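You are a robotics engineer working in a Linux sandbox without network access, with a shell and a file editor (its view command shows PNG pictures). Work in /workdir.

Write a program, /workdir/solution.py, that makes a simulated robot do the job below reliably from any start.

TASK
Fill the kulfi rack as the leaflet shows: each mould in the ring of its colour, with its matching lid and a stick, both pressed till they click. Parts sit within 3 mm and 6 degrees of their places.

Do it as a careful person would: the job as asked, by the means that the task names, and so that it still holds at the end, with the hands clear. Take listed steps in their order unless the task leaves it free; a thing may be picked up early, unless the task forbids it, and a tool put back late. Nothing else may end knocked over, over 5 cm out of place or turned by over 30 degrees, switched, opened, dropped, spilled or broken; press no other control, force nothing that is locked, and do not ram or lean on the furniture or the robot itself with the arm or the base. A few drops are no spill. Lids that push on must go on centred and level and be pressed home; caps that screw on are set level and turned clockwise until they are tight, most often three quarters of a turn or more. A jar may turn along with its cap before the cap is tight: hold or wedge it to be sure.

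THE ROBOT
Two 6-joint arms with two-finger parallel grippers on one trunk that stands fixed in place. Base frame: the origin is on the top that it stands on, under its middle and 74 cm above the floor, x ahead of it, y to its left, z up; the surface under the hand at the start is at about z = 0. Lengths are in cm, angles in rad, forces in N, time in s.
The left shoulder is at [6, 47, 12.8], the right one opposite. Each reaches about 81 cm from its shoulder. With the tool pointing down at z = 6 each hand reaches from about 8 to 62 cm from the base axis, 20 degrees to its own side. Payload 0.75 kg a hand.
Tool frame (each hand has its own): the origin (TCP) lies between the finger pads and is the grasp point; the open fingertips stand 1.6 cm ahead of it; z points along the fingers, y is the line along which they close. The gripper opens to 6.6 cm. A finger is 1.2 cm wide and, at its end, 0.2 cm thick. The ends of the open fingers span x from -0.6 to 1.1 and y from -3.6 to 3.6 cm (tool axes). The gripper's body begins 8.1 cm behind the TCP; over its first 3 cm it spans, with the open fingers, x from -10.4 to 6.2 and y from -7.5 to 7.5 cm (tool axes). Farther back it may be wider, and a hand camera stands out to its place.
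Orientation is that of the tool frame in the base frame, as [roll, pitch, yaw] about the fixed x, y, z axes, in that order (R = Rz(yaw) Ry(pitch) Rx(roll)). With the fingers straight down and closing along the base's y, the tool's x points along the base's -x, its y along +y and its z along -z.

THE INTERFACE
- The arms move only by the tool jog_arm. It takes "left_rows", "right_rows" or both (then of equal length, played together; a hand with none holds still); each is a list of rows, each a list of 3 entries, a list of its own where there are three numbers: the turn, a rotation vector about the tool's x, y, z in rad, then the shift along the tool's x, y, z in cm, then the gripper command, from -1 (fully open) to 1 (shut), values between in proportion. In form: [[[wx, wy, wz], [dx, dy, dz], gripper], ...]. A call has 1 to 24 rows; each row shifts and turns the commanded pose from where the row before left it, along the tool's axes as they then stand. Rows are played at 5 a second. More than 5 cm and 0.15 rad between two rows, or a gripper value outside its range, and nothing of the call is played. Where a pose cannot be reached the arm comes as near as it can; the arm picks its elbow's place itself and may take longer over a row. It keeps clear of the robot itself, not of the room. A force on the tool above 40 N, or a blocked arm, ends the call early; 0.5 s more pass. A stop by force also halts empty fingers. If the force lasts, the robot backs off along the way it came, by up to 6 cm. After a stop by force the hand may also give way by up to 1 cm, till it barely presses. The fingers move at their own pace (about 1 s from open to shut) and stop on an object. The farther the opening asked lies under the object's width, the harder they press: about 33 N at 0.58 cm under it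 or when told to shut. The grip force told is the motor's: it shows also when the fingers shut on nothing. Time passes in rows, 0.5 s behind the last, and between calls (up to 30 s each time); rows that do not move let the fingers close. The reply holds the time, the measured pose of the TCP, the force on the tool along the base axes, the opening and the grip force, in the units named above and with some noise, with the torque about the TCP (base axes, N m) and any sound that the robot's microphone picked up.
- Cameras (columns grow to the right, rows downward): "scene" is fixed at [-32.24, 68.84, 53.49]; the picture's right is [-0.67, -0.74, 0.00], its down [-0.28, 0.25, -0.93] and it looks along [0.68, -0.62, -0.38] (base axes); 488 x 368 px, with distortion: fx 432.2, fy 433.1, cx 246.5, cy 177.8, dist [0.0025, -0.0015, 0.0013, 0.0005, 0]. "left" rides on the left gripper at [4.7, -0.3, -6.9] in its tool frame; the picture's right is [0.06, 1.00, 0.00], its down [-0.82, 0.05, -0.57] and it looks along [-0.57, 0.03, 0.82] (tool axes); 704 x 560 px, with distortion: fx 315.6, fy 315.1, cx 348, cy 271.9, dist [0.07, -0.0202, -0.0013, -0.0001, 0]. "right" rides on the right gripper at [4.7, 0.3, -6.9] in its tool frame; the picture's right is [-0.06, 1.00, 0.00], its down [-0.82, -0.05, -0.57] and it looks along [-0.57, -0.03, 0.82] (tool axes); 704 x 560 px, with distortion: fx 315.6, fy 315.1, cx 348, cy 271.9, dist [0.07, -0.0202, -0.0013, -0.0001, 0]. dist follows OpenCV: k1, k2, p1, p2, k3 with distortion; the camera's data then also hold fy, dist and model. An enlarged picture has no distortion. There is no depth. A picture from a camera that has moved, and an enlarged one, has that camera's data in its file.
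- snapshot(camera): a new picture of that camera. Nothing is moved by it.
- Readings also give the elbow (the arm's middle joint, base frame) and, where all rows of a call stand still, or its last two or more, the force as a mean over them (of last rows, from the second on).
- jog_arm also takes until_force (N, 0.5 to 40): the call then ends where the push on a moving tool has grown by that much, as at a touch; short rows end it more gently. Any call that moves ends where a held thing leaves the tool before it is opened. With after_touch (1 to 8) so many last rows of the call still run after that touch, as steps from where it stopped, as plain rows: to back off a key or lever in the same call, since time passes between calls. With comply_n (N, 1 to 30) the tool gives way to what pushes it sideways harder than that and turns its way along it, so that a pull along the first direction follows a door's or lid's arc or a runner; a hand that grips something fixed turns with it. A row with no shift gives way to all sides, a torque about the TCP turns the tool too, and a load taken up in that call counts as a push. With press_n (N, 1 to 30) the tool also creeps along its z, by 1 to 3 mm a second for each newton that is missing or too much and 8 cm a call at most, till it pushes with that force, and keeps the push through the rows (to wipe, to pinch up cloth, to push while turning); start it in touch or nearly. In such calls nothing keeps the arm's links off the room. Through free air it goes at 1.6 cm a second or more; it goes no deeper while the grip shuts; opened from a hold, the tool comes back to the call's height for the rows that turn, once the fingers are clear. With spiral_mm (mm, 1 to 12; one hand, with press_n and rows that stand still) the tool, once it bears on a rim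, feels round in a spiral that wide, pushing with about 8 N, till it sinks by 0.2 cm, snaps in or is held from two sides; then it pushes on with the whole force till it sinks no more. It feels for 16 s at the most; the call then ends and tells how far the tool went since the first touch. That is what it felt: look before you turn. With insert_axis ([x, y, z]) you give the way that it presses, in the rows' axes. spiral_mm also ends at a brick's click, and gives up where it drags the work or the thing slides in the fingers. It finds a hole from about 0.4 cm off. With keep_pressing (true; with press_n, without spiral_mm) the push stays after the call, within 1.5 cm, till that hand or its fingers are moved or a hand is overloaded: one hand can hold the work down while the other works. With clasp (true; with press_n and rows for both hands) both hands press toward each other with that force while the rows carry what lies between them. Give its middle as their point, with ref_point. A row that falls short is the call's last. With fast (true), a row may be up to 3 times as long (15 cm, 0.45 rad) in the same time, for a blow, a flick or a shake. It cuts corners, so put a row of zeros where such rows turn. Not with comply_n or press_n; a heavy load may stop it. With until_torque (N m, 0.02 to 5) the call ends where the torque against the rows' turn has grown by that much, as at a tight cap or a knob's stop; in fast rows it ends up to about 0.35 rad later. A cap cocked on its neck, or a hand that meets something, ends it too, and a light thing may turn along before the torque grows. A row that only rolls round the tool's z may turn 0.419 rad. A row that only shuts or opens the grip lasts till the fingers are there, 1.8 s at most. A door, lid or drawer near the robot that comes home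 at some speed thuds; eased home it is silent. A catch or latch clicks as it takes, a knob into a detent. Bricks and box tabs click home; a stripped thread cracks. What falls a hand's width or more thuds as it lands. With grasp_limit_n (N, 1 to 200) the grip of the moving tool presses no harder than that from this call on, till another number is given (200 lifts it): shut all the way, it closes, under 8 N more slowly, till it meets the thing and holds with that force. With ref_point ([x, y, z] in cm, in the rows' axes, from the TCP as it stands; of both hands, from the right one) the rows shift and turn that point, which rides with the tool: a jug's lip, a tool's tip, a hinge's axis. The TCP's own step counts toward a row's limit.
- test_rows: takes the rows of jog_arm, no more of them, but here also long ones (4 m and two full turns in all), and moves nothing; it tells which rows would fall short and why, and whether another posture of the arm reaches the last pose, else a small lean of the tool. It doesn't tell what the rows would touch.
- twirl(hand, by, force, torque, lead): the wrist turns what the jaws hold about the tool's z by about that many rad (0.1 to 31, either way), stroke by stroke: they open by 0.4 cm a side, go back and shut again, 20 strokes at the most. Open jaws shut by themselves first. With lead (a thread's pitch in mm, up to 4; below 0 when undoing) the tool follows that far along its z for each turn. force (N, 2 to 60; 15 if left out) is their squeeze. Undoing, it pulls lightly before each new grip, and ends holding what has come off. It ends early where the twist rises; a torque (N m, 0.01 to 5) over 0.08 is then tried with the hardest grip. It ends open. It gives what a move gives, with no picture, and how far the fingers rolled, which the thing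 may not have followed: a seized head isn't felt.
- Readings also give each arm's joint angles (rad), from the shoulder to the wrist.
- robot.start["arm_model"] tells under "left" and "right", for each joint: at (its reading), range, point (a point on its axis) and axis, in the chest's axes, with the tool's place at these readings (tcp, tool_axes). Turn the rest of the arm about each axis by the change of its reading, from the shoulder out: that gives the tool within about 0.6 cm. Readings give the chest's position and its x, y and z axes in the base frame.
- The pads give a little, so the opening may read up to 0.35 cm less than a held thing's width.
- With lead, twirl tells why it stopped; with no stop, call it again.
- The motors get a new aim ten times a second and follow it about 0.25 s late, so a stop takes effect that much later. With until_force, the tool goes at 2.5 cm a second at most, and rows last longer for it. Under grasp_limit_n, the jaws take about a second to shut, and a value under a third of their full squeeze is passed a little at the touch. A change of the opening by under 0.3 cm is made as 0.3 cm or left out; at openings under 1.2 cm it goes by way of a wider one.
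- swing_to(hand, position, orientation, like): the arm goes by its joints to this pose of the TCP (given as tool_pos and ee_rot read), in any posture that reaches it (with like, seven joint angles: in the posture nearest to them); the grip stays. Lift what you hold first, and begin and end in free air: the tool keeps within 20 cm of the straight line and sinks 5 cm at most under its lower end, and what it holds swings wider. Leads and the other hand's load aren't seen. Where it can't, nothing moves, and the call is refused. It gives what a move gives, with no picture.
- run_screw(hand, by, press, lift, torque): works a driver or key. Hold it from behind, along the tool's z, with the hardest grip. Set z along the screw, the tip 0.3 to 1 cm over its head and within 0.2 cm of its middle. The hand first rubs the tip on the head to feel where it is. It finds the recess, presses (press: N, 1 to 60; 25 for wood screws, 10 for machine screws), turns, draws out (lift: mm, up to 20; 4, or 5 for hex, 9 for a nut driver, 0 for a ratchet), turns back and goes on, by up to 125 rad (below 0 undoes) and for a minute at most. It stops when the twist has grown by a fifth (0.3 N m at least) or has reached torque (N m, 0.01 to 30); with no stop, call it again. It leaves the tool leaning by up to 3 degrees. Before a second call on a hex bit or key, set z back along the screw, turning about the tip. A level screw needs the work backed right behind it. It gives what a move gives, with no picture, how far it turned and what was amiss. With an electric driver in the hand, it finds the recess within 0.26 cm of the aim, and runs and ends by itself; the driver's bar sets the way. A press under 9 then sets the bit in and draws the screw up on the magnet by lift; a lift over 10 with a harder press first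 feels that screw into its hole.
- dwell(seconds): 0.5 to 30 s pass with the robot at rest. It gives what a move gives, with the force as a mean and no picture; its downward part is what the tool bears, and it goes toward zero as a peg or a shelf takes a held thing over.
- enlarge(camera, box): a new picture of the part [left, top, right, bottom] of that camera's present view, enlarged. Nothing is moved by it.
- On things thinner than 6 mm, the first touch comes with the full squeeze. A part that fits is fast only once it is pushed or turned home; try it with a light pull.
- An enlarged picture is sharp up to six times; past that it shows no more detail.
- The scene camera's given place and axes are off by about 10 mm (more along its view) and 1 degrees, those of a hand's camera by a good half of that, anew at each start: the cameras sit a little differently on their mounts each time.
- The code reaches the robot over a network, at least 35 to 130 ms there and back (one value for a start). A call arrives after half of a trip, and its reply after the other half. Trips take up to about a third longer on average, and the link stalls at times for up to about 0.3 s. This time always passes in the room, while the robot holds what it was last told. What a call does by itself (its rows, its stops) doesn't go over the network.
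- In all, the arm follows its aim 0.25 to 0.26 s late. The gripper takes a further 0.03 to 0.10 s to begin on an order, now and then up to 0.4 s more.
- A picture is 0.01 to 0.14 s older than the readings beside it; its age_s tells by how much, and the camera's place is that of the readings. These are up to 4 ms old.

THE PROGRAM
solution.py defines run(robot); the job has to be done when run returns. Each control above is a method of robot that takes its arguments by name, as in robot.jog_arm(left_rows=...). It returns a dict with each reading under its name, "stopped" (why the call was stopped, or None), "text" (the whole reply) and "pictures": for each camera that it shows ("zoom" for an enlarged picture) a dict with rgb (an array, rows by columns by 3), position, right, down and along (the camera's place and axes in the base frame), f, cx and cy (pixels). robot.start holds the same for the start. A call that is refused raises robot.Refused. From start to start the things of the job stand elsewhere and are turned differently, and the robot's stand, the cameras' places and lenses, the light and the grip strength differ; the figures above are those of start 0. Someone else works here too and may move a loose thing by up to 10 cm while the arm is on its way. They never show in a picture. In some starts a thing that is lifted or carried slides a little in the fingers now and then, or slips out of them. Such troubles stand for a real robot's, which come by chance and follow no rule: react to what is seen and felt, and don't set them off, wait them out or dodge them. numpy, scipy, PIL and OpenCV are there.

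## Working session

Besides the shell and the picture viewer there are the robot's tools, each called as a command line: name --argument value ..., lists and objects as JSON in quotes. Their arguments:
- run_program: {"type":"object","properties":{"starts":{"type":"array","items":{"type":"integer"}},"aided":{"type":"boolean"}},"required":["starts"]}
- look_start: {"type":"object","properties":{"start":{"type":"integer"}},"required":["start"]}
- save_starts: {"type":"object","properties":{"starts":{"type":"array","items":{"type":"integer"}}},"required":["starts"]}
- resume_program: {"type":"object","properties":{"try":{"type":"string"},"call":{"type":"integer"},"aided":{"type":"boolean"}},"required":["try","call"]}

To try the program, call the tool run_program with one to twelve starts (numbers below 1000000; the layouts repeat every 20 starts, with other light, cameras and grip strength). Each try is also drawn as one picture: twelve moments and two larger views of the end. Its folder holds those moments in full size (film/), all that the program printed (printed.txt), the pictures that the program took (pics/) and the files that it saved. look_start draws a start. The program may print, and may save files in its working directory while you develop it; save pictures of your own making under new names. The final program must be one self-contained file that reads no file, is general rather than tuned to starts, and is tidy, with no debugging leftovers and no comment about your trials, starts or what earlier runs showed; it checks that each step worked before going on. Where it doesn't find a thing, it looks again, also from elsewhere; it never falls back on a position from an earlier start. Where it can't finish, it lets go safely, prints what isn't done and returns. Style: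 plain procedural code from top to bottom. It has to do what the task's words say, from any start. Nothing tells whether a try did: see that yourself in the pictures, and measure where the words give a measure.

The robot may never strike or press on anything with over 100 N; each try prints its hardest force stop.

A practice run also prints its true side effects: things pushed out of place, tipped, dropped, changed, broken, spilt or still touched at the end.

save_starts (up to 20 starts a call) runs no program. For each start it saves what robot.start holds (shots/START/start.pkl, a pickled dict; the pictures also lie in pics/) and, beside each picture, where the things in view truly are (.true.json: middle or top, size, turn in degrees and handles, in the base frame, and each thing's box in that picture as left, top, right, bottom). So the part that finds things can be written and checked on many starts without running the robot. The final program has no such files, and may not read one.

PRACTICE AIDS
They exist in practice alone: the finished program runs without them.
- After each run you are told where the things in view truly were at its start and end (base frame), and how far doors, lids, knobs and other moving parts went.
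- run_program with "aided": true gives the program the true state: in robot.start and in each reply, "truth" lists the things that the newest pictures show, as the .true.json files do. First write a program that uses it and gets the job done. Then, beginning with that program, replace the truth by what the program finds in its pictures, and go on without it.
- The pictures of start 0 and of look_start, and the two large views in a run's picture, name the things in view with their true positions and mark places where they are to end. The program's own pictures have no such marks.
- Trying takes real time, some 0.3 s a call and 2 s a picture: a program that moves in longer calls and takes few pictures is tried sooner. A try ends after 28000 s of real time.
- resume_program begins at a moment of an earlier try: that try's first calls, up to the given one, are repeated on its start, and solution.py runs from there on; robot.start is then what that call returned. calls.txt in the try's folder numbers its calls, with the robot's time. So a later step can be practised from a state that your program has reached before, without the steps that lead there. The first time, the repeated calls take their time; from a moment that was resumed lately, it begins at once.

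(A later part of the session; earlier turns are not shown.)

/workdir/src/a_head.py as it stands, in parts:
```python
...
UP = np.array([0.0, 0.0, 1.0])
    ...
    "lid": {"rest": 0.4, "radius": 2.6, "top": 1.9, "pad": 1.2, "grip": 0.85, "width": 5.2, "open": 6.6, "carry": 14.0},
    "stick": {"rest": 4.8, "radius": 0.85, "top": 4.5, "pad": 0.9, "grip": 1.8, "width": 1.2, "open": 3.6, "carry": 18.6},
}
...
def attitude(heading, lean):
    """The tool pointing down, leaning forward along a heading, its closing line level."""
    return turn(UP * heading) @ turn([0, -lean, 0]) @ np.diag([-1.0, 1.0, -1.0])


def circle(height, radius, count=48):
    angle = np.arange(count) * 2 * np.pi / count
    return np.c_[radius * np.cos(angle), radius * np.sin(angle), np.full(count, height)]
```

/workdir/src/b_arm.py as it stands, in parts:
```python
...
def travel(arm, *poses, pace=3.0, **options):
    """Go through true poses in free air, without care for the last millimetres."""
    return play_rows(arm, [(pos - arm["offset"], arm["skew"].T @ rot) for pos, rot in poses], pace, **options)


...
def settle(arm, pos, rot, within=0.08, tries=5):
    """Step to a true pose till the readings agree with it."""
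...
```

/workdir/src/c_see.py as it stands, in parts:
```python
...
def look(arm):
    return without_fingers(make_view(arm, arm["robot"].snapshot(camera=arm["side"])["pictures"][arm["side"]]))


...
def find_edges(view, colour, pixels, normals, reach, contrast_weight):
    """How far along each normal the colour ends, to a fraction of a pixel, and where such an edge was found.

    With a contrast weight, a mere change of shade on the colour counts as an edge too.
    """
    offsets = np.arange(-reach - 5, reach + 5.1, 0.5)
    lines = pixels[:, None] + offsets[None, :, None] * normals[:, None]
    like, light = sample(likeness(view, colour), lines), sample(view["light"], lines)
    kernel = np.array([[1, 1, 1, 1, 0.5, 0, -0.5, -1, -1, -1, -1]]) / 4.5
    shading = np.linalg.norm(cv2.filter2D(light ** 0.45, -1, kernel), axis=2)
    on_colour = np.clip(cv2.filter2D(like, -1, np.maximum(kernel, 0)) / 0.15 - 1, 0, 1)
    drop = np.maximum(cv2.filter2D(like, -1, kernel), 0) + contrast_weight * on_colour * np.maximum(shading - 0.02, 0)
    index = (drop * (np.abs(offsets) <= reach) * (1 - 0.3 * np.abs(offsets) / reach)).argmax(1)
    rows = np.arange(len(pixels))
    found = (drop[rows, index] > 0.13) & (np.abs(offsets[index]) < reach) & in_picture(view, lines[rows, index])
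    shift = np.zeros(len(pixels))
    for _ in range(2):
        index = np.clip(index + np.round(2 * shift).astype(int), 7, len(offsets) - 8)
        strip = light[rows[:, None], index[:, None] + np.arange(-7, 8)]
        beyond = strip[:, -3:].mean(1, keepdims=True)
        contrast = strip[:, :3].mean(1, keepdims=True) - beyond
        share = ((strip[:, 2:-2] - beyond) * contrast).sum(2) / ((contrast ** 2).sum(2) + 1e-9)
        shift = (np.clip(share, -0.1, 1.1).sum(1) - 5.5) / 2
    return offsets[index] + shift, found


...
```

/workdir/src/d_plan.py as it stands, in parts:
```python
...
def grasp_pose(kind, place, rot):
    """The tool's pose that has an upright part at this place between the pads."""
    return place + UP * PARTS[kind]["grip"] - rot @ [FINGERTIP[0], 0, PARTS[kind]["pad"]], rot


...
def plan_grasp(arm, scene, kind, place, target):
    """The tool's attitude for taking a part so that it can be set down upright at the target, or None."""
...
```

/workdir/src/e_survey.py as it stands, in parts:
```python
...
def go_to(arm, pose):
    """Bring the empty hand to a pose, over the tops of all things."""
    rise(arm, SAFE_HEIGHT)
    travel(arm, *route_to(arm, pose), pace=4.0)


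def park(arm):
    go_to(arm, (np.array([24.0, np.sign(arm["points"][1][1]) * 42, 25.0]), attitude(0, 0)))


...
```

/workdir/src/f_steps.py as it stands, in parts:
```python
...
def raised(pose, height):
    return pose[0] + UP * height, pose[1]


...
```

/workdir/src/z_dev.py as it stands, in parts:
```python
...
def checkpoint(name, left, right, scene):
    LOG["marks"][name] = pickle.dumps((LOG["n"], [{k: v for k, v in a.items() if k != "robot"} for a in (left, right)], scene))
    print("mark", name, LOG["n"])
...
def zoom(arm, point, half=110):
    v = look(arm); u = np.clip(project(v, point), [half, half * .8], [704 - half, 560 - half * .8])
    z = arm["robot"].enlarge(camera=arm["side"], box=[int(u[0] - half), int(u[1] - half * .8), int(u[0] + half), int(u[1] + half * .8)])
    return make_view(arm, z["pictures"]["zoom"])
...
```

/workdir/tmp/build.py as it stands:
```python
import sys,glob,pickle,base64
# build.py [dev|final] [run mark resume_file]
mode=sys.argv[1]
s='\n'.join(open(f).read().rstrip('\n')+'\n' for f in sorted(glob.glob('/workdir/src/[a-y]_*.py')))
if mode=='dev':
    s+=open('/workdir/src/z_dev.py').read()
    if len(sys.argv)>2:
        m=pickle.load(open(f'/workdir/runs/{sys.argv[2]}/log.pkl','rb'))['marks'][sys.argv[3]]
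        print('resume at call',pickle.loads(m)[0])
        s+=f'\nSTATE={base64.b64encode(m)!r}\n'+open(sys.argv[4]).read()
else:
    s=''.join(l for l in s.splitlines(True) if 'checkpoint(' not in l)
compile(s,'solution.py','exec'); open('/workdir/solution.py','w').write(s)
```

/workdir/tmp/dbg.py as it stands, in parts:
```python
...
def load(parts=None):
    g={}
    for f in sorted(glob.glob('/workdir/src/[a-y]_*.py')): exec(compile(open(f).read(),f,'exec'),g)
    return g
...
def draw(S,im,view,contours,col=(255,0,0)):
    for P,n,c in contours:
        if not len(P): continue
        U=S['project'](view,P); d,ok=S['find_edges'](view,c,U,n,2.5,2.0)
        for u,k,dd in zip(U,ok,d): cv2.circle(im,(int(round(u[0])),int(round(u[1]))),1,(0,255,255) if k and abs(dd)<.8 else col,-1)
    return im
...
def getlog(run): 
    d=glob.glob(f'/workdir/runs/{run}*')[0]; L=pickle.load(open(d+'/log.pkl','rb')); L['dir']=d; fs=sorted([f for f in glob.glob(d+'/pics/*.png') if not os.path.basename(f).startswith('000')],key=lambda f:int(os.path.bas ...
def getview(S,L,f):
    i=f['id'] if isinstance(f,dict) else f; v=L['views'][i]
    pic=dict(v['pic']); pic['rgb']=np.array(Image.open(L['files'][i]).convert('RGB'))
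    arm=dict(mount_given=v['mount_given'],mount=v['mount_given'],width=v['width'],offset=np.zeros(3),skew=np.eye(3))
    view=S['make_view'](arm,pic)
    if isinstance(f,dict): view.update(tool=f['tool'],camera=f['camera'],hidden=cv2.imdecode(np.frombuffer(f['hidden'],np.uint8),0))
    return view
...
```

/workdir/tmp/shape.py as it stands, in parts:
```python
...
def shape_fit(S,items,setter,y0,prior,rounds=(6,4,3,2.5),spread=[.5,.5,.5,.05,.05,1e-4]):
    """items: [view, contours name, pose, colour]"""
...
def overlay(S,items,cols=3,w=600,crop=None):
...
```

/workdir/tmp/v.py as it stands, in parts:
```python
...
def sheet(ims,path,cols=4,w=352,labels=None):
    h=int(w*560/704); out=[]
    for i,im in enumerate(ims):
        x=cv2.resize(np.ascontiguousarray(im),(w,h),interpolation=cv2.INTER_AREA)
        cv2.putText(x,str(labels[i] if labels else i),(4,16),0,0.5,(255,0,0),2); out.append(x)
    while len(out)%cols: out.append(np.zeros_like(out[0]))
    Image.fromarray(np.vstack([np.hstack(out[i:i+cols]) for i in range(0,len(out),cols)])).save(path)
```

resume_program --try "011_start1" --call 330 --aided true

```text
start 1: the program ran to its end; ended at 328 s after 25 calls; force stops 0; side effects: none; picture: runs/013_start1/film.png
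truly, at the start (base frame, cm): kulfi rack middle [38.3, 6.9, 2.8], turned -17.0 degrees; pink kulfi mould middle [25.3, 30.7, 5.3], turned -91.0 degrees; yellow kulfi mould middle [38.6, 40.9, 5.3], turned -91.0 degrees; green kulfi mould middle [42.3, 30.3, 5.3], turned -91.0 degrees; orange kulfi mould middle [33.8, 30.5, 5.3], turned -91.0 degrees; blue kulfi mould middle [29.6, 41.1, 5.3], turned -91.0 degrees; pink mould lid middle [38.8, -16.2, 1.2], turned -94.0 degrees; kulfi stick middle [24.3, -22.2, 4.9], turned -94.0 degrees; yellow mould lid middle [25.9, -9.0, 1.2], turned -94.0 degrees; kulfi stick middle [29.1, -22.5, 4.9], turned -94.0 degrees; green mould lid middle [29.8, -15.6, 1.2], turned -94.0 degrees; kulfi stick middle [33.9, -22.8, 4.9], turned -94.0 degrees; orange mould lid middle [43.5, -10.0, 1.2], turned -94.0 degrees; kulfi stick middle [38.6, -23.1, 4.9], turned -94.0 degrees; blue mould lid middle [34.7, -9.5, 1.2], turned -94.0 degrees; kulfi stick middle [43.4, -23.4, 4.9], turned -94.0 degrees
truly, at the end (base frame, cm): kulfi rack middle [38.3, 6.9, 2.8], turned -17.0 degrees; pink kulfi mould middle [32.0, 12.2, 5.8], turned -102.0 degrees; yellow kulfi mould middle [39.3, 10.0, 5.8], turned -127.0 degrees; green kulfi mould middle [46.6, 7.8, 5.8], turned -109.0 degrees; orange kulfi mould middle [33.7, 4.9, 5.8], turned -116.0 degrees; blue kulfi mould middle [41.1, 2.7, 5.8], turned -127.0 degrees; pink mould lid middle [38.8, -16.2, 1.2], turned -94.0 degrees; kulfi stick middle [24.3, -22.2, 4.9], turned -94.0 degrees; yellow mould lid middle [25.9, -9.0, 1.2], turned -94.0 degrees; kulfi stick middle [29.1, -22.5, 4.9], turned -94.0 degrees; green mould lid middle [46.6, 7.8, 10.5], turned 42.0 degrees; kulfi stick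 middle [33.9, -22.8, 4.9], turned -94.0 degrees; orange mould lid middle [43.5, -10.0, 1.2], turned -94.0 degrees; kulfi stick middle [38.6, -23.1, 4.9], turned -94.0 degrees; blue mould lid middle [34.7, -9.5, 1.2], turned -94.0 degrees; kulfi stick middle [43.4, -23.4, 4.9], turned -94.0 degrees
lean 0.17453292519943295
seen [46.56  7.5   9.71]
seen [46.54  7.59  9.72]
touch 344 [46.64  7.54 12.93] lag [0.14 0.29 0.21] F [ 7. -7.  6.] 2.81 {}
push 4 345 [46.6  7.6 12.9] lag [ 0.05  0.32 -0.48] F [ 8. -8.  9.] 2.81 {}
  truth [('mould', [46.6, 7.8, 5.8], 0), ('lid', [46.6, 7.8, 10.6], 1)]
push 8 347 [46.52  7.61 12.89] lag [ 0.03  0.36 -1.22] F [ 0. -1.  9.] 2.81 {}
  truth [('mould', [46.5, 7.8, 5.8], 1), ('lid', [46.5, 7.8, 10.6], 1)]
push 12 349 [46.56  7.6  12.86] lag [-0.05  0.41 -1.91] F [-5.  6. 12.] 2.81 {}
  truth [('mould', [46.6, 7.8, 5.7], 0), ('lid', [46.6, 7.8, 10.6], 1)]
push 16 351 [46.56  7.54 12.75] lag [-0.14  0.54 -2.54] F [-2.  3. 17.] 2.81 {'heard': 'snap'}
  truth [('mould', [46.6, 7.8, 5.7], 0), ('lid', [46.6, 7.7, 10.5], 1)]
  truth [('mould', [46.6, 7.8, 5.8], 0), ('lid', [46.6, 7.8, 10.5], 0)]
mark lid3 355
cpu 0 calls 355
```

```bash
cd /workdir && cat > tmp/r6.py <<'EOF'
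def resume(left, right, scene):
    colour = "green"; target = scene["mould"][colour]
    zoom(left, target, 150)
    park(left)
    key = min(scene["stick"], key=lambda k: scene["stick"][k][0]); place = scene["stick"][key]
    print(scene["stick"])
    rot, lean = plan_grasp(right, scene, "stick", place, target); print(lean)
    right["opening"] = 3.6
    go_to(right, grasp_pose("stick", np.array([*place[:2], 19]), rot))
    look(right)
    for height in (7, 4, 2):
        settle(right, *raised(grasp_pose("stick", place, rot), height), within=0.2)
        zoom(right, place + UP * 2, 130)
    go_to(right, grasp_pose("stick", np.array([*place[:2], 19]), rot))
    for lean in (0.1, 0.9):
        rot = attitude(np.pi / 2, lean)
        travel(right, grasp_pose("stick", place + UP * 9, rot))
        for height in (4, 1.5):
            settle(right, *raised(grasp_pose("stick", place, rot), height), within=0.2)
            zoom(right, place + UP * 2, 130)
        travel(right, grasp_pose("stick", place + UP * 9, rot))
    checkpoint("s0", left, right, scene)
EOF
python3 tmp/build.py dev 013_start1 lid3 tmp/r6.py
```

```text
resume at call 355
```

resume_program --try "013_start1" --call 355

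```text
start 1: the program ran to its end; ended at 357 s after 36 calls; force stops 0; side effects: none; picture: runs/014_start1/film.png
truly, at the start (base frame, cm): kulfi rack middle [38.3, 6.9, 2.8], turned -17.0 degrees; pink kulfi mould middle [25.3, 30.7, 5.3], turned -91.0 degrees; yellow kulfi mould middle [38.6, 40.9, 5.3], turned -91.0 degrees; green kulfi mould middle [42.3, 30.3, 5.3], turned -91.0 degrees; orange kulfi mould middle [33.8, 30.5, 5.3], turned -91.0 degrees; blue kulfi mould middle [29.6, 41.1, 5.3], turned -91.0 degrees; pink mould lid middle [38.8, -16.2, 1.2], turned -94.0 degrees; kulfi stick middle [24.3, -22.2, 4.9], turned -94.0 degrees; yellow mould lid middle [25.9, -9.0, 1.2], turned -94.0 degrees; kulfi stick middle [29.1, -22.5, 4.9], turned -94.0 degrees; green mould lid middle [29.8, -15.6, 1.2], turned -94.0 degrees; kulfi stick middle [33.9, -22.8, 4.9], turned -94.0 degrees; orange mould lid middle [43.5, -10.0, 1.2], turned -94.0 degrees; kulfi stick middle [38.6, -23.1, 4.9], turned -94.0 degrees; blue mould lid middle [34.7, -9.5, 1.2], turned -94.0 degrees; kulfi stick middle [43.4, -23.4, 4.9], turned -94.0 degrees
truly, at the end (base frame, cm): kulfi rack middle [38.3, 6.9, 2.8], turned -17.0 degrees; pink kulfi mould middle [32.0, 12.2, 5.8], turned -102.0 degrees; yellow kulfi mould middle [39.3, 10.0, 5.8], turned -127.0 degrees; green kulfi mould middle [46.6, 7.8, 5.8], turned -109.0 degrees; orange kulfi mould middle [33.7, 4.9, 5.8], turned -116.0 degrees; blue kulfi mould middle [41.1, 2.7, 5.8], turned -127.0 degrees; pink mould lid middle [38.8, -16.2, 1.2], turned -94.0 degrees; kulfi stick middle [24.2, -22.2, 4.9], turned -95.0 degrees; yellow mould lid middle [25.9, -9.0, 1.2], turned -94.0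 degrees; kulfi stick middle [29.1, -22.5, 4.9], turned -94.0 degrees; green mould lid middle [46.6, 7.8, 10.5], turned 42.0 degrees; kulfi stick middle [33.9, -22.8, 4.9], turned -94.0 degrees; orange mould lid middle [43.5, -10.0, 1.2], turned -94.0 degrees; kulfi stick middle [38.6, -23.1, 4.9], turned -94.0 degrees; blue mould lid middle [34.7, -9.5, 1.2], turned -94.0 degrees; kulfi stick middle [43.4, -23.4, 4.9], turned -94.0 degrees
{0: array([ 24.02, -22.61,   4.8 ]), 1: array([ 38.59, -23.23,   4.8 ]), 2: array([ 33.72, -22.88,   4.8 ]), 3: array([ 43.53, -23.58,   4.8 ]), 4: array([ 28.97, -22.98,   4.8 ])}
0.7330382858376184
mark s0 391
cpu 1 calls 391
```

```bash
cd /workdir && ls runs/014_start1/pics/*.png; cat tmp/v.py; python3 - <<'EOF'
import sys,glob; sys.path.insert(0,'tmp')
from dbg import *
fs=sorted(glob.glob('runs/014_start1/pics/*zoom*.png'))
print(fs)
sheet([np.array(Image.open(f).convert('RGB')) for f in fs],'tmp/a.png',cols=4,w=480,labels=[os.path.basename(f) for f in fs])
EOF
```

```text
runs/014_start1/pics/402_left.png
runs/014_start1/pics/403_left.png
runs/014_start1/pics/404_zoom.png
runs/014_start1/pics/408_right.png
runs/014_start1/pics/412_right.png
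runs/014_start1/pics/413_zoom.png
runs/014_start1/pics/415_right.png
runs/014_start1/pics/416_zoom.png
runs/014_start1/pics/418_right.png
runs/014_start1/pics/419_zoom.png
runs/014_start1/pics/426_right.png
runs/014_start1/pics/427_zoom.png
runs/014_start1/pics/429_right.png
runs/014_start1/pics/430_zoom.png
runs/014_start1/pics/434_right.png
runs/014_start1/pics/435_zoom.png
runs/014_start1/pics/437_right.png
runs/014_start1/pics/438_zoom.png
import pickle,sys,numpy as np,cv2
from PIL import Image
def sheet(ims,path,cols=4,w=352,labels=None):
    h=int(w*560/704); out=[]
    for i,im in enumerate(ims):
        x=cv2.resize(np.ascontiguousarray(im),(w,h),interpolation=cv2.INTER_AREA)
        cv2.putText(x,str(labels[i] if labels else i),(4,16),0,0.5,(255,0,0),2); out.append(x)
    while len(out)%cols: out.append(np.zeros_like(out[0]))
    Image.fromarray(np.vstack([np.hstack(out[i:i+cols]) for i in range(0,len(out),cols)])).save(path)
['runs/014_start1/pics/404_zoom.png', 'runs/014_start1/pics/413_zoom.png', 'runs/014_start1/pics/416_zoom.png', 'runs/014_start1/pics/419_zoom.png', 'runs/014_start1/pics/427_zoom.png', 'runs/014_start1/pics/430_zoom.png', 'runs/014_start1/pics/435_zoom.png', 'runs/014_start1/pics/438_zoom.png']
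```

View /workdir/tmp/a.png

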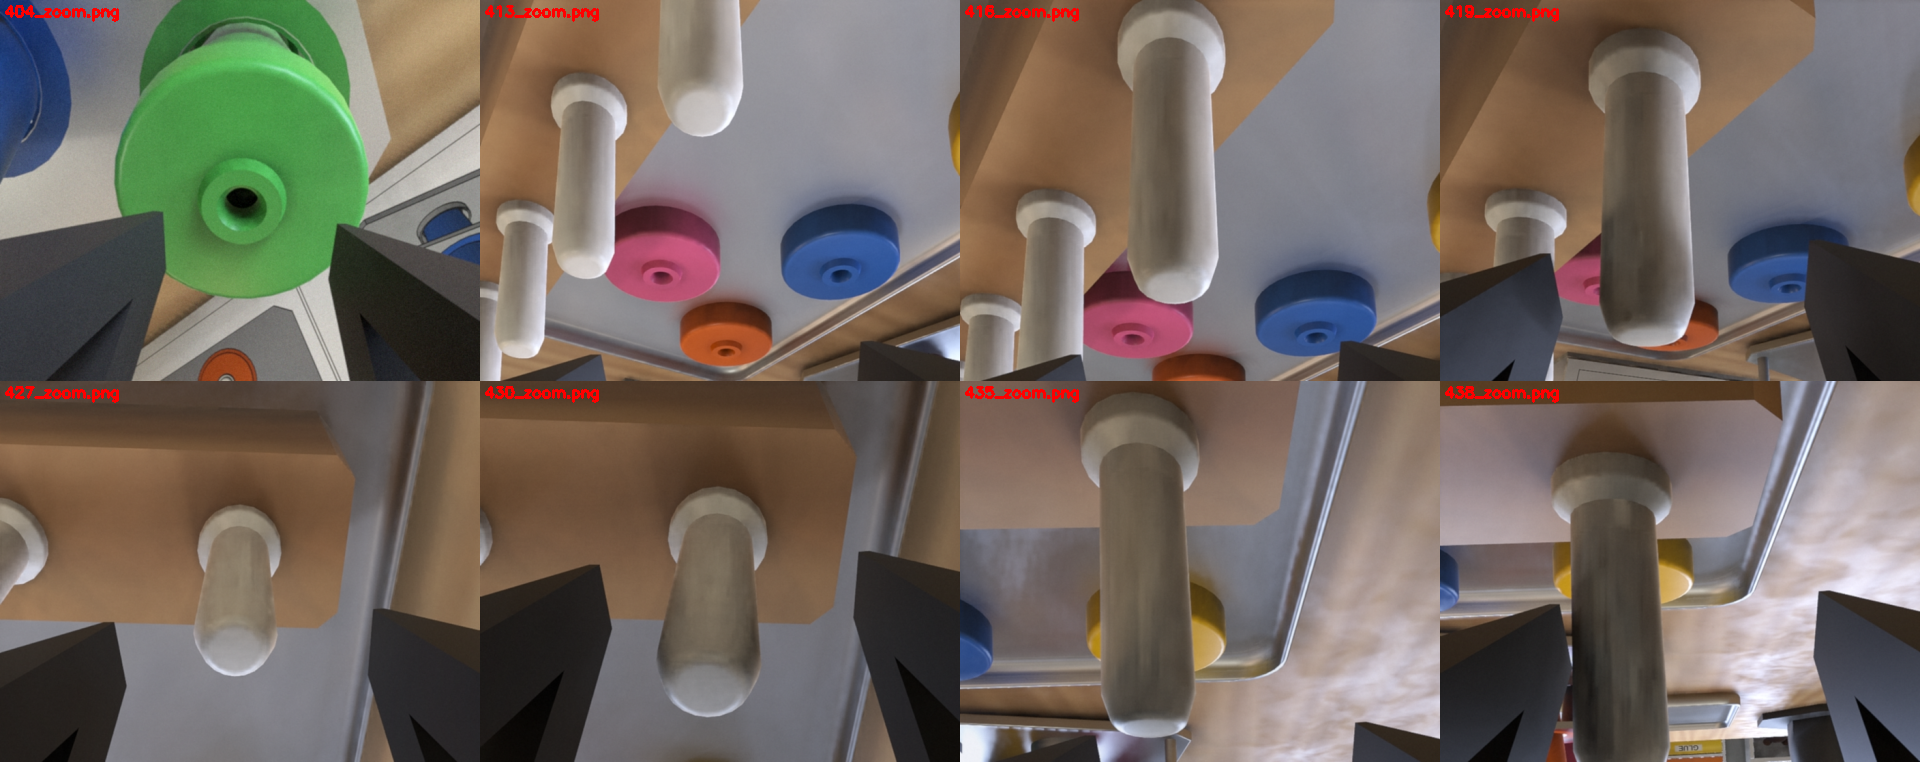

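```bash
cd /workdir && cat > tmp/t8.py <<'EOF'
from shape import *
S=load(); L=getlog('014'); print(L['files'].keys())
n,(left,right),scene=pickle.loads(L['marks']['s0'])
def gv(i):
    v=getview(S,L,i); arm=left if L['views'][i]['side']=='left' else right
    return S['without_fingers'](S['locate_view'](arm,v))
if __name__=='__main__':
  items=[]
  for i in [k for k in L['views'] if 'zoom' in L['files'][k]][1:]:
    v=gv(i); best=(None,0)
    for dx in (-.3,0,.3):
      for dy in (-.3,0,.3):
        p,s=S['fit'](v,S['stick_contours'],(np.array([24.05+dx,-22.6+dy,4.8]),np.eye(3)),'white',[.5,.5,.5,.02,.02,1e-4],(30,20,12,6,4),2.0)
        if s>best[1]: best=(p,s)
    print(i,best[0][0],best[1]); items.append([v,'stick_contours',best[0],'white'])
  overlay(S,items,cols=4,w=480)
  pickle.dump([it[2] for it in items],open('tmp/sp.pkl','wb'))
EOF
cd /workdir && PYTHONPATH=tmp python3 tmp/t8.py
```

```text
Traceback (most recent call last):
  File "/workdir/tmp/t8.py", line 1, in <module>
    from shape import *
  File "/workdir/tmp/shape.py", line 2, in <module>
    from dbg import *
  File "/workdir/tmp/dbg.py", line 2, in <module>
    import numpy as np,cv2
ModuleNotFoundError: No module named 'cv2'
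```

```bash
cd /workdir && python3 tmp/t8.py
```

```text
dict_keys([390, 389, 387, 386, 382, 381, 379, 378, 372, 371, 369, 368, 366, 365, 361, 357, 356])
366 [ 23.88 -23.01   5.1 ] 0.5612244897959183
369 [ 24.42 -22.85   4.71] 0.5255681818181818
372 [ 24.61 -22.84   4.59] 0.5569620253164557
379 [ 24.09 -22.23   4.79] 0.6153846153846154
382 [ 24.14 -22.27   4.86] 0.6142857142857143
387 [ 23.65 -22.57   4.75] 0.31353135313531355
390 [ 23.8  -22.17   4.75] 0.3170731707317073
```

View /workdir/tmp/a.png

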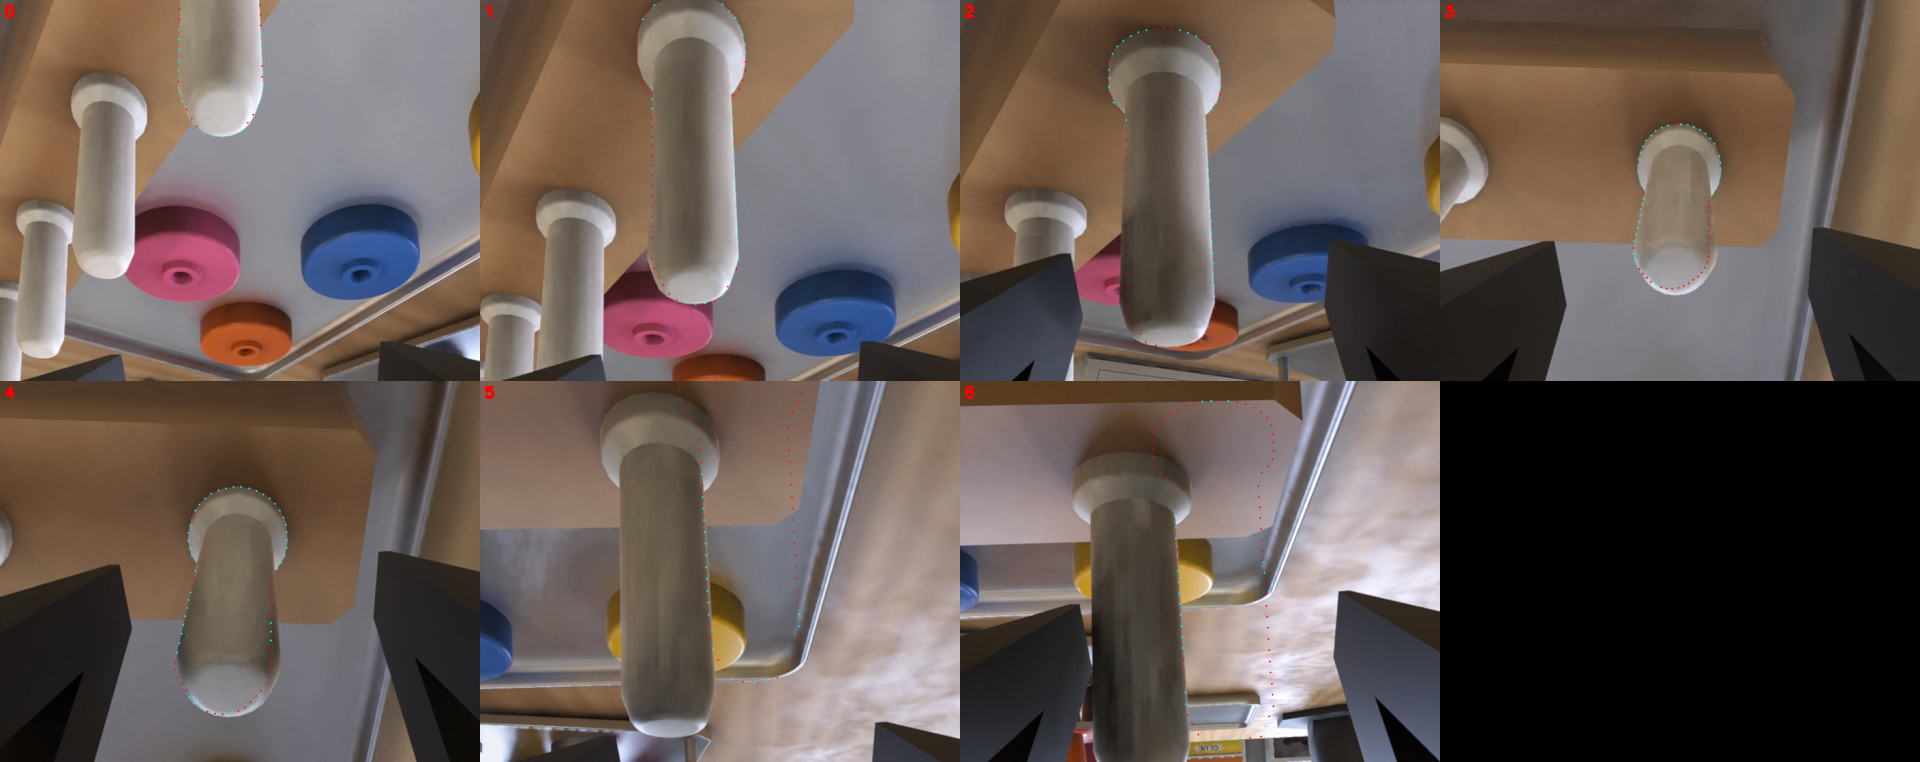

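```bash
cd /workdir && python3 - <<'EOF'
s=open('src/c_see.py').read()
s=s.replace("""    on_colour = np.clip(cv2.filter2D(like, -1, np.maximum(kernel, 0)) / 0.15 - 1, 0, 1)
""","""    on_colour = 1.0 if colour == "white" else np.clip(cv2.filter2D(like, -1, np.maximum(kernel, 0)) / 0.15 - 1, 0, 1)
""")
open('src/c_see.py','w').write(s)
EOF
cat > tmp/t9.py <<'EOF'
from t8 import *
P=pickle.load(open('tmp/sp.pkl','rb')); ids=[k for k in L['views'] if 'zoom' in L['files'][k]][1:]
items=[]
for i,p in zip(ids,P):
    v=gv(i); best=(None,0)
    for dx in ((0,) if i<385 else (-1.3,-1.0,1.0,1.3)):
      for dy in ((0,) if i<385 else (-.4,0,.4)):
        q,s=S['fit'](v,S['stick_contours'],(p[0]+[dx,dy,0],np.eye(3)),'white',[.5,.5,.5,.06,.06,1e-4],(20,12,6,4),2.0)
        if s>best[1]: best=(q,s)
    items.append([v,'stick_contours',best[0],'white'])
def setter(y):
    S['FLANGE']=((0,0.85),(y[0],0.85),(y[1],y[2])); S['HANDLE']=((y[1],y[2]),(y[3],y[4]),(y[5],y[6]))
y=shape_fit(S,items,setter,[.25,.55,.6,3.8,.6,4.4,.42],[.2,.2,.1,.3,.1,.3,.1],rounds=(10,8,6,4,3,3),spread=[.5,.5,.5,.06,.06,1e-4])
for it in items: print(it[2][0],np.degrees(it[2][1][:2,2]))
overlay(S,items,cols=4,w=480)
EOF
python3 tmp/t9.py
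```

```text
dict_keys([390, 389, 387, 386, 382, 381, 379, 378, 372, 371, 369, 368, 366, 365, 361, 357, 356])
0.55 0.59 0.48 0.39 0.53 0.32 0.36 
 [0.231, 0.526, 0.599, 3.805, 0.642, 4.283, 0.503] med 0.443
0.65 0.88 0.82 0.72 0.69 0.62 0.47 
 [0.255, 0.565, 0.601, 3.837, 0.651, 4.284, 0.509] med 0.361
0.71 0.89 0.81 0.81 0.77 0.65 0.48 
 [0.26, 0.565, 0.601, 3.846, 0.652, 4.283, 0.51] med 0.321
0.7 0.89 0.84 0.81 0.79 0.66 0.52 
 [0.261, 0.549, 0.603, 3.85, 0.652, 4.288, 0.507] med 0.283
0.7 0.89 0.85 0.81 0.79 0.65 0.54 
 [0.262, 0.552, 0.604, 3.859, 0.651, 4.296, 0.507] med 0.26
0.7 0.88 0.85 0.81 0.77 0.65 0.52 
 [0.262, 0.555, 0.604, 3.863, 0.651, 4.3, 0.507] med 0.253
[ 24.38 -22.75   4.56] [-1.28 -1.09]
[ 24.52 -22.79   4.53] [-1.56 -0.99]
[ 24.64 -22.82   4.59] [-2.46 -1.43]
[ 24.09 -22.26   4.89] [ 0.13 -0.87]
[ 24.15 -22.28   4.89] [-0.16 -1.  ]
[ 24.89 -22.01   5.34] [-0.49 -3.1 ]
[ 25.03 -21.91   5.12] [-1.01 -4.93]
```

View /workdir/tmp/a.png

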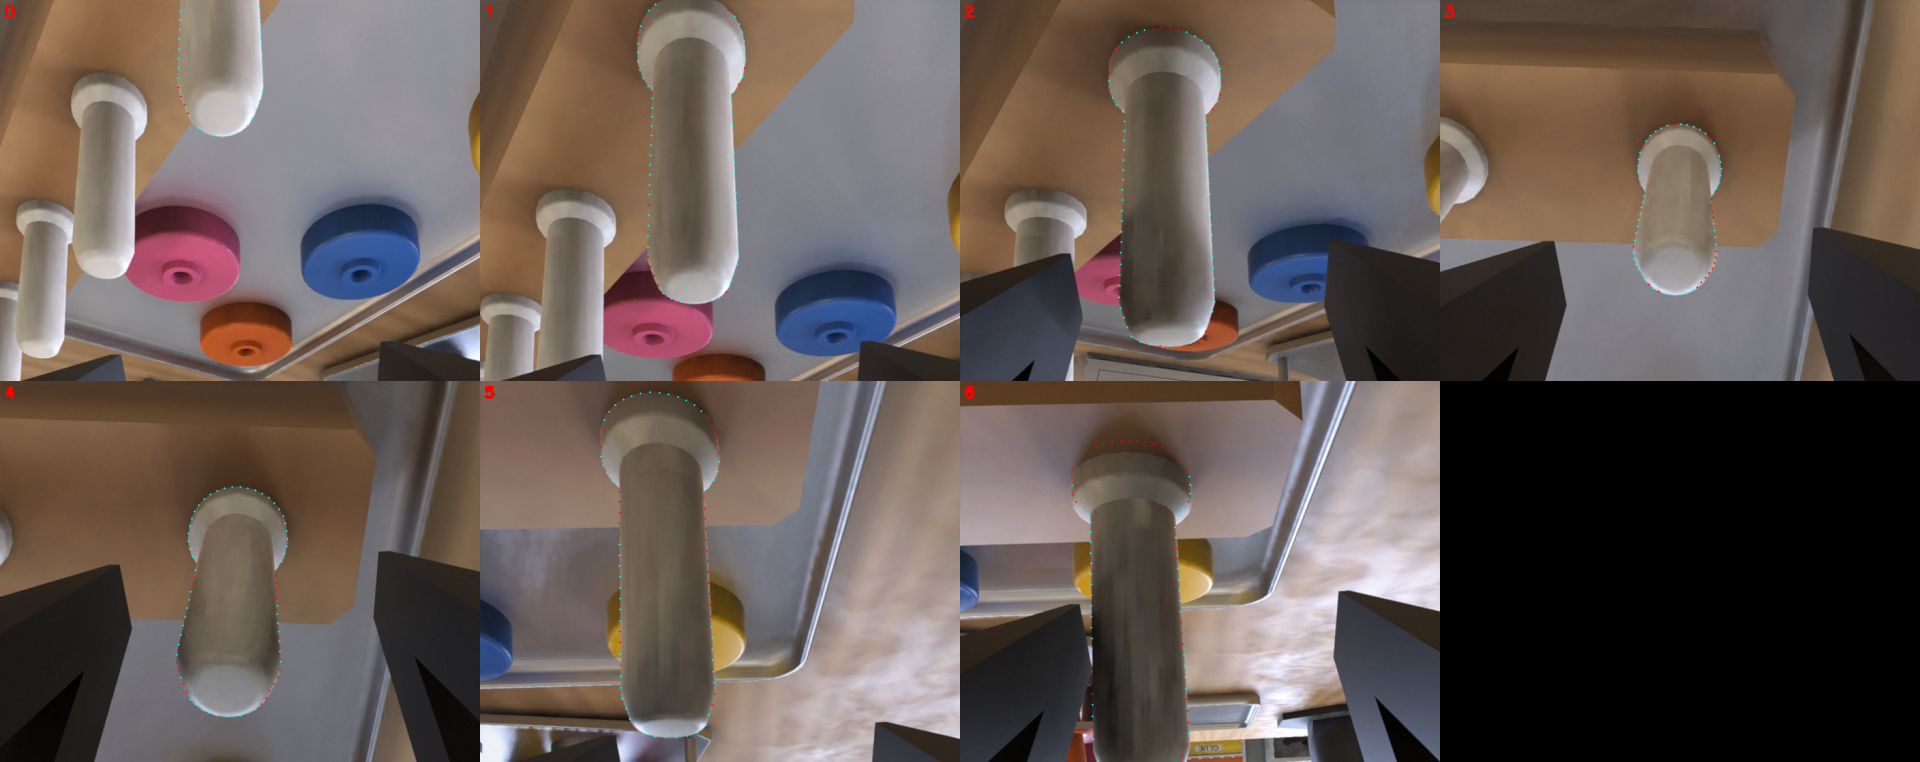

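```bash
cd /workdir && sed -i 's/^FLANGE = .*/FLANGE = ((0.0, 0.85), (0.25, 0.85), (0.55, 0.6))/; s/^HANDLE = .*/HANDLE = ((0.55, 0.6), (3.87, 0.65), (4.3, 0.5))/; s/"stick": {"rest": 4.8/"stick": {"rest": 5.0/' src/a_head.py && cat > tmp/t10.py <<'EOF'
from t8 import *
items=[]
for i,c in [(357,'green'),(366,'pink'),(366,'blue'),(366,'orange'),(369,'blue'),(372,'blue')]:
    v=gv(i); near=scene['lid'][c] if c!='green' else scene['mould'][c]-[0,0,.8]
    v1=gv(i-1); f=S['search_parts'](v1,'lid',c,near,2.0,2); print(i,c,f[0][0][0],f[0][1])
    p,s=S['fit'](v,S['lid_contours'],f[0][0],c,[.5,.5,.5,.05,.05,1e-4],(10,6,4))
    items.append([v,'lid_contours',p,c])
def setter(y):
    S['LID']=((0,y[0]),(0.12,y[4]),(y[1],y[4]),(y[2],y[3]))
y=shape_fit(S,items,setter,[2.55,1.15,1.3,2.45,2.595],[.1,.2,.2,.2,.001],rounds=(8,6,4,3,3),spread=[.5,.5,.5,.04,.04,1e-4])
for it in items: print(it[2][0],np.degrees(it[2][1][:2,2]))
ims=[]
for v,fn,pose,c in items:
    im=img(v)
    draw(S,im,v,S[fn](v,pose,c))
    for h,r in ((1.6,0.9),(1.6,0.5),(1.25,0.33)):
        for u in S['project'](v,S['circle'](h,r,24)@pose[1].T+pose[0]): cv2.circle(im,tuple(np.round(u).astype(int)),1,(255,255,255),-1)
    u=S['project'](v,pose[0]+[0,0,.8]); r=230 if c=='green' else 115; x=int(np.clip(u[0]-r,0,704-2*r)); y=int(np.clip(u[1]-r*.8,0,560-1.6*r)); ims.append(im[y:y+int(1.6*r),x:x+2*r])
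sheet(ims,'tmp/a.png',cols=3,w=600)
EOF
python3 tmp/t10.py
```

```text
dict_keys([390, 389, 387, 386, 382, 381, 379, 378, 372, 371, 369, 368, 366, 365, 361, 357, 356])
357 green [46.56  7.62  9.62] 0.8415841584158417
366 pink [ 39.   -17.1   -0.21] 0.7916666666666666
366 blue [ 35.08 -10.34  -0.15] 1.0
366 orange [ 43.84 -11.12  -0.17] 0.9166666666666666
369 blue [ 35.33 -10.41  -0.13] 0.9259259259259258
372 blue [ 35.32 -10.6    0.07] 0.9027777777777778
0.71 0.78 1.0 0.94 0.96 0.9 
 [2.594, 1.183, 1.274, 2.533, 2.595] med 0.135
0.78 0.82 0.99 0.95 0.97 0.92 
 [2.599, 1.186, 1.274, 2.536, 2.595] med 0.119
0.87 0.83 0.99 0.95 0.97 0.92 
 [2.6, 1.183, 1.267, 2.536, 2.595] med 0.113
0.87 0.83 0.99 0.95 0.97 0.92 
 [2.601, 1.18, 1.264, 2.534, 2.595] med 0.111
0.85 0.83 0.99 0.95 0.97 0.93 
 [2.6, 1.183, 1.273, 2.527, 2.595] med 0.11
[46.57  7.61  9.66] [-0.04  1.22]
[ 39.23 -16.99  -0.29] [ 0.24 -0.57]
[ 35.3  -10.14  -0.27] [ 0.18 -0.21]
[ 44.18 -10.91  -0.32] [-0.28 -0.45]
[ 35.51 -10.23  -0.17] [-0.04 -0.42]
[ 35.67 -10.32  -0.04] [-0.31 -0.53]
```

View /workdir/tmp/a.png

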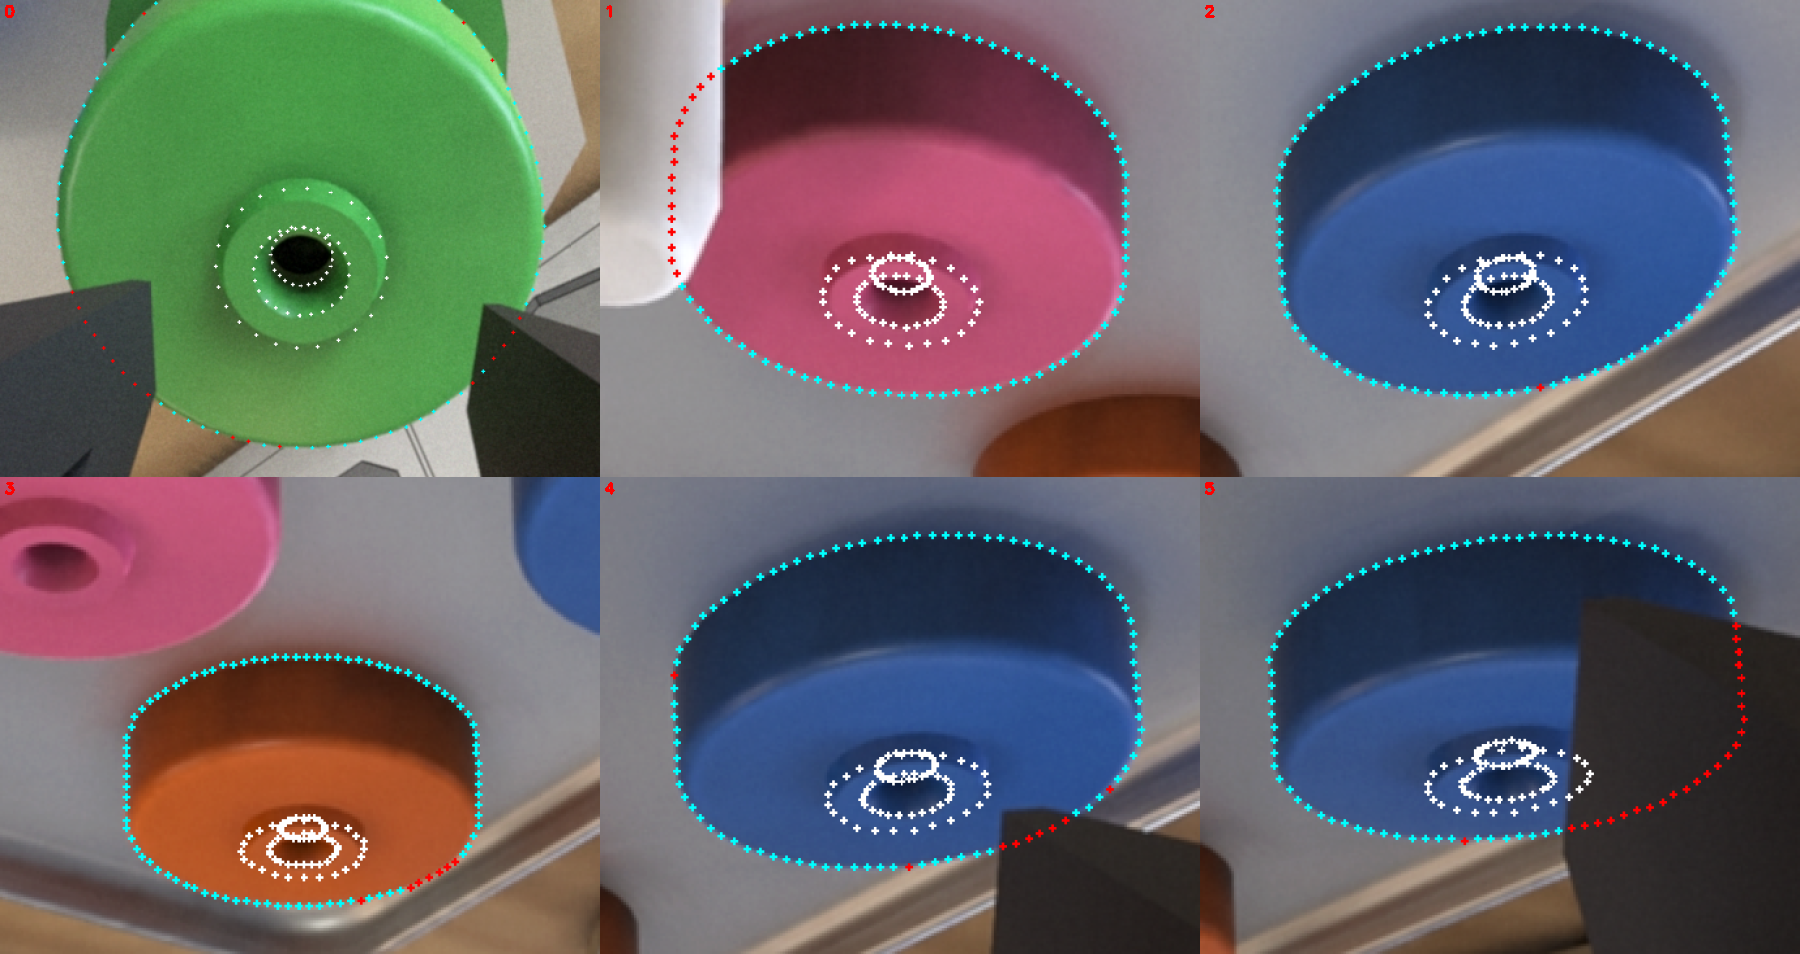

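```bash
cd /workdir && sed -i 's/^LID = .*/LID = ((0.0, 2.6), (1.18, 2.6), (1.27, 2.53), (1.6, 0.8))/' src/a_head.py && cat tmp/t4.py tmp/t2.py && python3 - <<'EOF'
import sys,glob; sys.path.insert(0,'tmp')
from dbg import *
ims=[]
for n in range(20):
    st=pickle.load(open(f'shots/{n}/start.pkl','rb')); im=st['pictures']['right']['rgb']
    T=[t for t in json.load(open(f'shots/{n}/pics/000_right.true.json'))['things'] if 'stick' in t['name']]
    if not T: continue
    b=np.array([t['box'] for t in T]); c=[(b[:,0].min()+b[:,2].max())//2,(b[:,1].min()+b[:,3].max())//2]
    x=int(np.clip(c[0]-176,0,352)); y=int(np.clip(c[1]-140,0,280)); ims.append(im[y:y+280,x:x+352])
sheet(ims,'tmp/a.png',cols=5,w=352)
EOF
```

```text
import sys; sys.path.insert(0,'tmp')
from dbg import *
S=load(); globals().update(S)
st,log=pickle.load(open(f'runs/005_start1/log.pkl','rb')); h='left';cal=14
arm=make_arm(rb(st),h)
arm['width']=log[cal]['r'][h+'_gripper_width']; v=make_view(arm,log[cal]['pic']); calibrate_mount(arm,[v])
r=search_rack(locate_view(arm,v),[33,5],16)
arm['skew']=levelling(r[1][:,2]); r=search_rack(locate_view(arm,v),[33,5],16); arm['offset']=UP*(5.6-r[0][2])
def tri(obs):
    A=np.zeros((3,3));b=np.zeros(3)
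    for i,u in obs:
        v=make_view(arm,log[i]['pic']); d=unit(v['camera'][1]@np.linalg.solve(v['lens'],[u[0]*704/600,u[1]*704/600,1])); M=EYE-np.outer(d,d); A+=M; b+=M@v['camera'][0]
    return np.linalg.solve(A,b)
print(tri([(24,(262,208)),(26,(291,276)),(28,(276,182))]),tri([(24,(238,457)),(28,(268,377))]))
import sys; sys.path.insert(0,'tmp')
from dbg import *
S=load(); globals().update(S)
ims=[];lab=[]
for run in ('005_start1','005_start12'):
    st,log=pickle.load(open(f'runs/{run}/log.pkl','rb'))
    n=run.split('start')[1]
    T={}
    for c in ('scene','left','right'):
        for t in json.load(open(f'shots/{n}/pics/000_{c}.true.json'))['things']: T[t['name']+str(t['centre'])]=t
    print([(t['name'][:12],t['centre'][:2]) for t in T.values()])
    for h,cal,idx in (('left',14,[24,26,28]),('right',35,[0,31,33])):
        arm=make_arm(rb(st),h)
        arm['width']=log[cal]['r'][h+'_gripper_width']; v=make_view(arm,log[cal]['pic']); calibrate_mount(arm,[v])
        r=search_rack(locate_view(arm,v),[33,5],16)
        arm['skew']=levelling(r[1][:,2]); r=search_rack(locate_view(arm,v),[33,5],16); arm['offset']=UP*(5.6-r[0][2])
        for i in idx:
            v=make_view(arm,log[i]['pic']); im=img(v); t=time.time()
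            if h=='left': jobs=[('mould',c,np.array([32,33,10.1]),1) for c in HUES]
            else: jobs=[('lid',c,np.array([32,-15,0.4]),1) for c in HUES]+[('stick','white',np.array([32,-26,4.85]),8)]
            for kind,c,near,cnt in jobs:
                for pose,sup in search_parts(v,kind,c,near,18,cnt):
                    print(i,kind,c,pose[0],round(sup,2)); draw(S,im,v,OUTLINES[kind](v,pose,c))
            print('time',time.time()-t); ims.append(im); lab.append(i)
sheet(ims,'tmp/a.png',cols=3,w=600,labels=lab)Traceback (most recent call last):
  File "<stdin>", line 8, in <module>
KeyError: 'box'
```

```bash
cd /workdir && python3 - <<'EOF'
import sys,glob; sys.path.insert(0,'tmp')
from dbg import *
ims=[];lab=[]
for n in range(20):
    st=pickle.load(open(f'shots/{n}/start.pkl','rb')); im=st['pictures']['right']['rgb']
    T=[t for t in json.load(open(f'shots/{n}/pics/000_right.true.json'))['things'] if 'stick' in t['name'] and 'box' in t]
    if not T: continue
    b=np.array([t['box'] for t in T]); c=[(b[:,0].min()+b[:,2].max())//2,(b[:,1].min()+b[:,3].max())//2]
    x=int(np.clip(c[0]-176,0,352)); y=int(np.clip(c[1]-140,0,280)); ims.append(im[y:y+280,x:x+352]); lab.append(n)
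sheet(ims,'tmp/a.png',cols=5,w=352,labels=lab)
EOF
```

```text
(no output)
```

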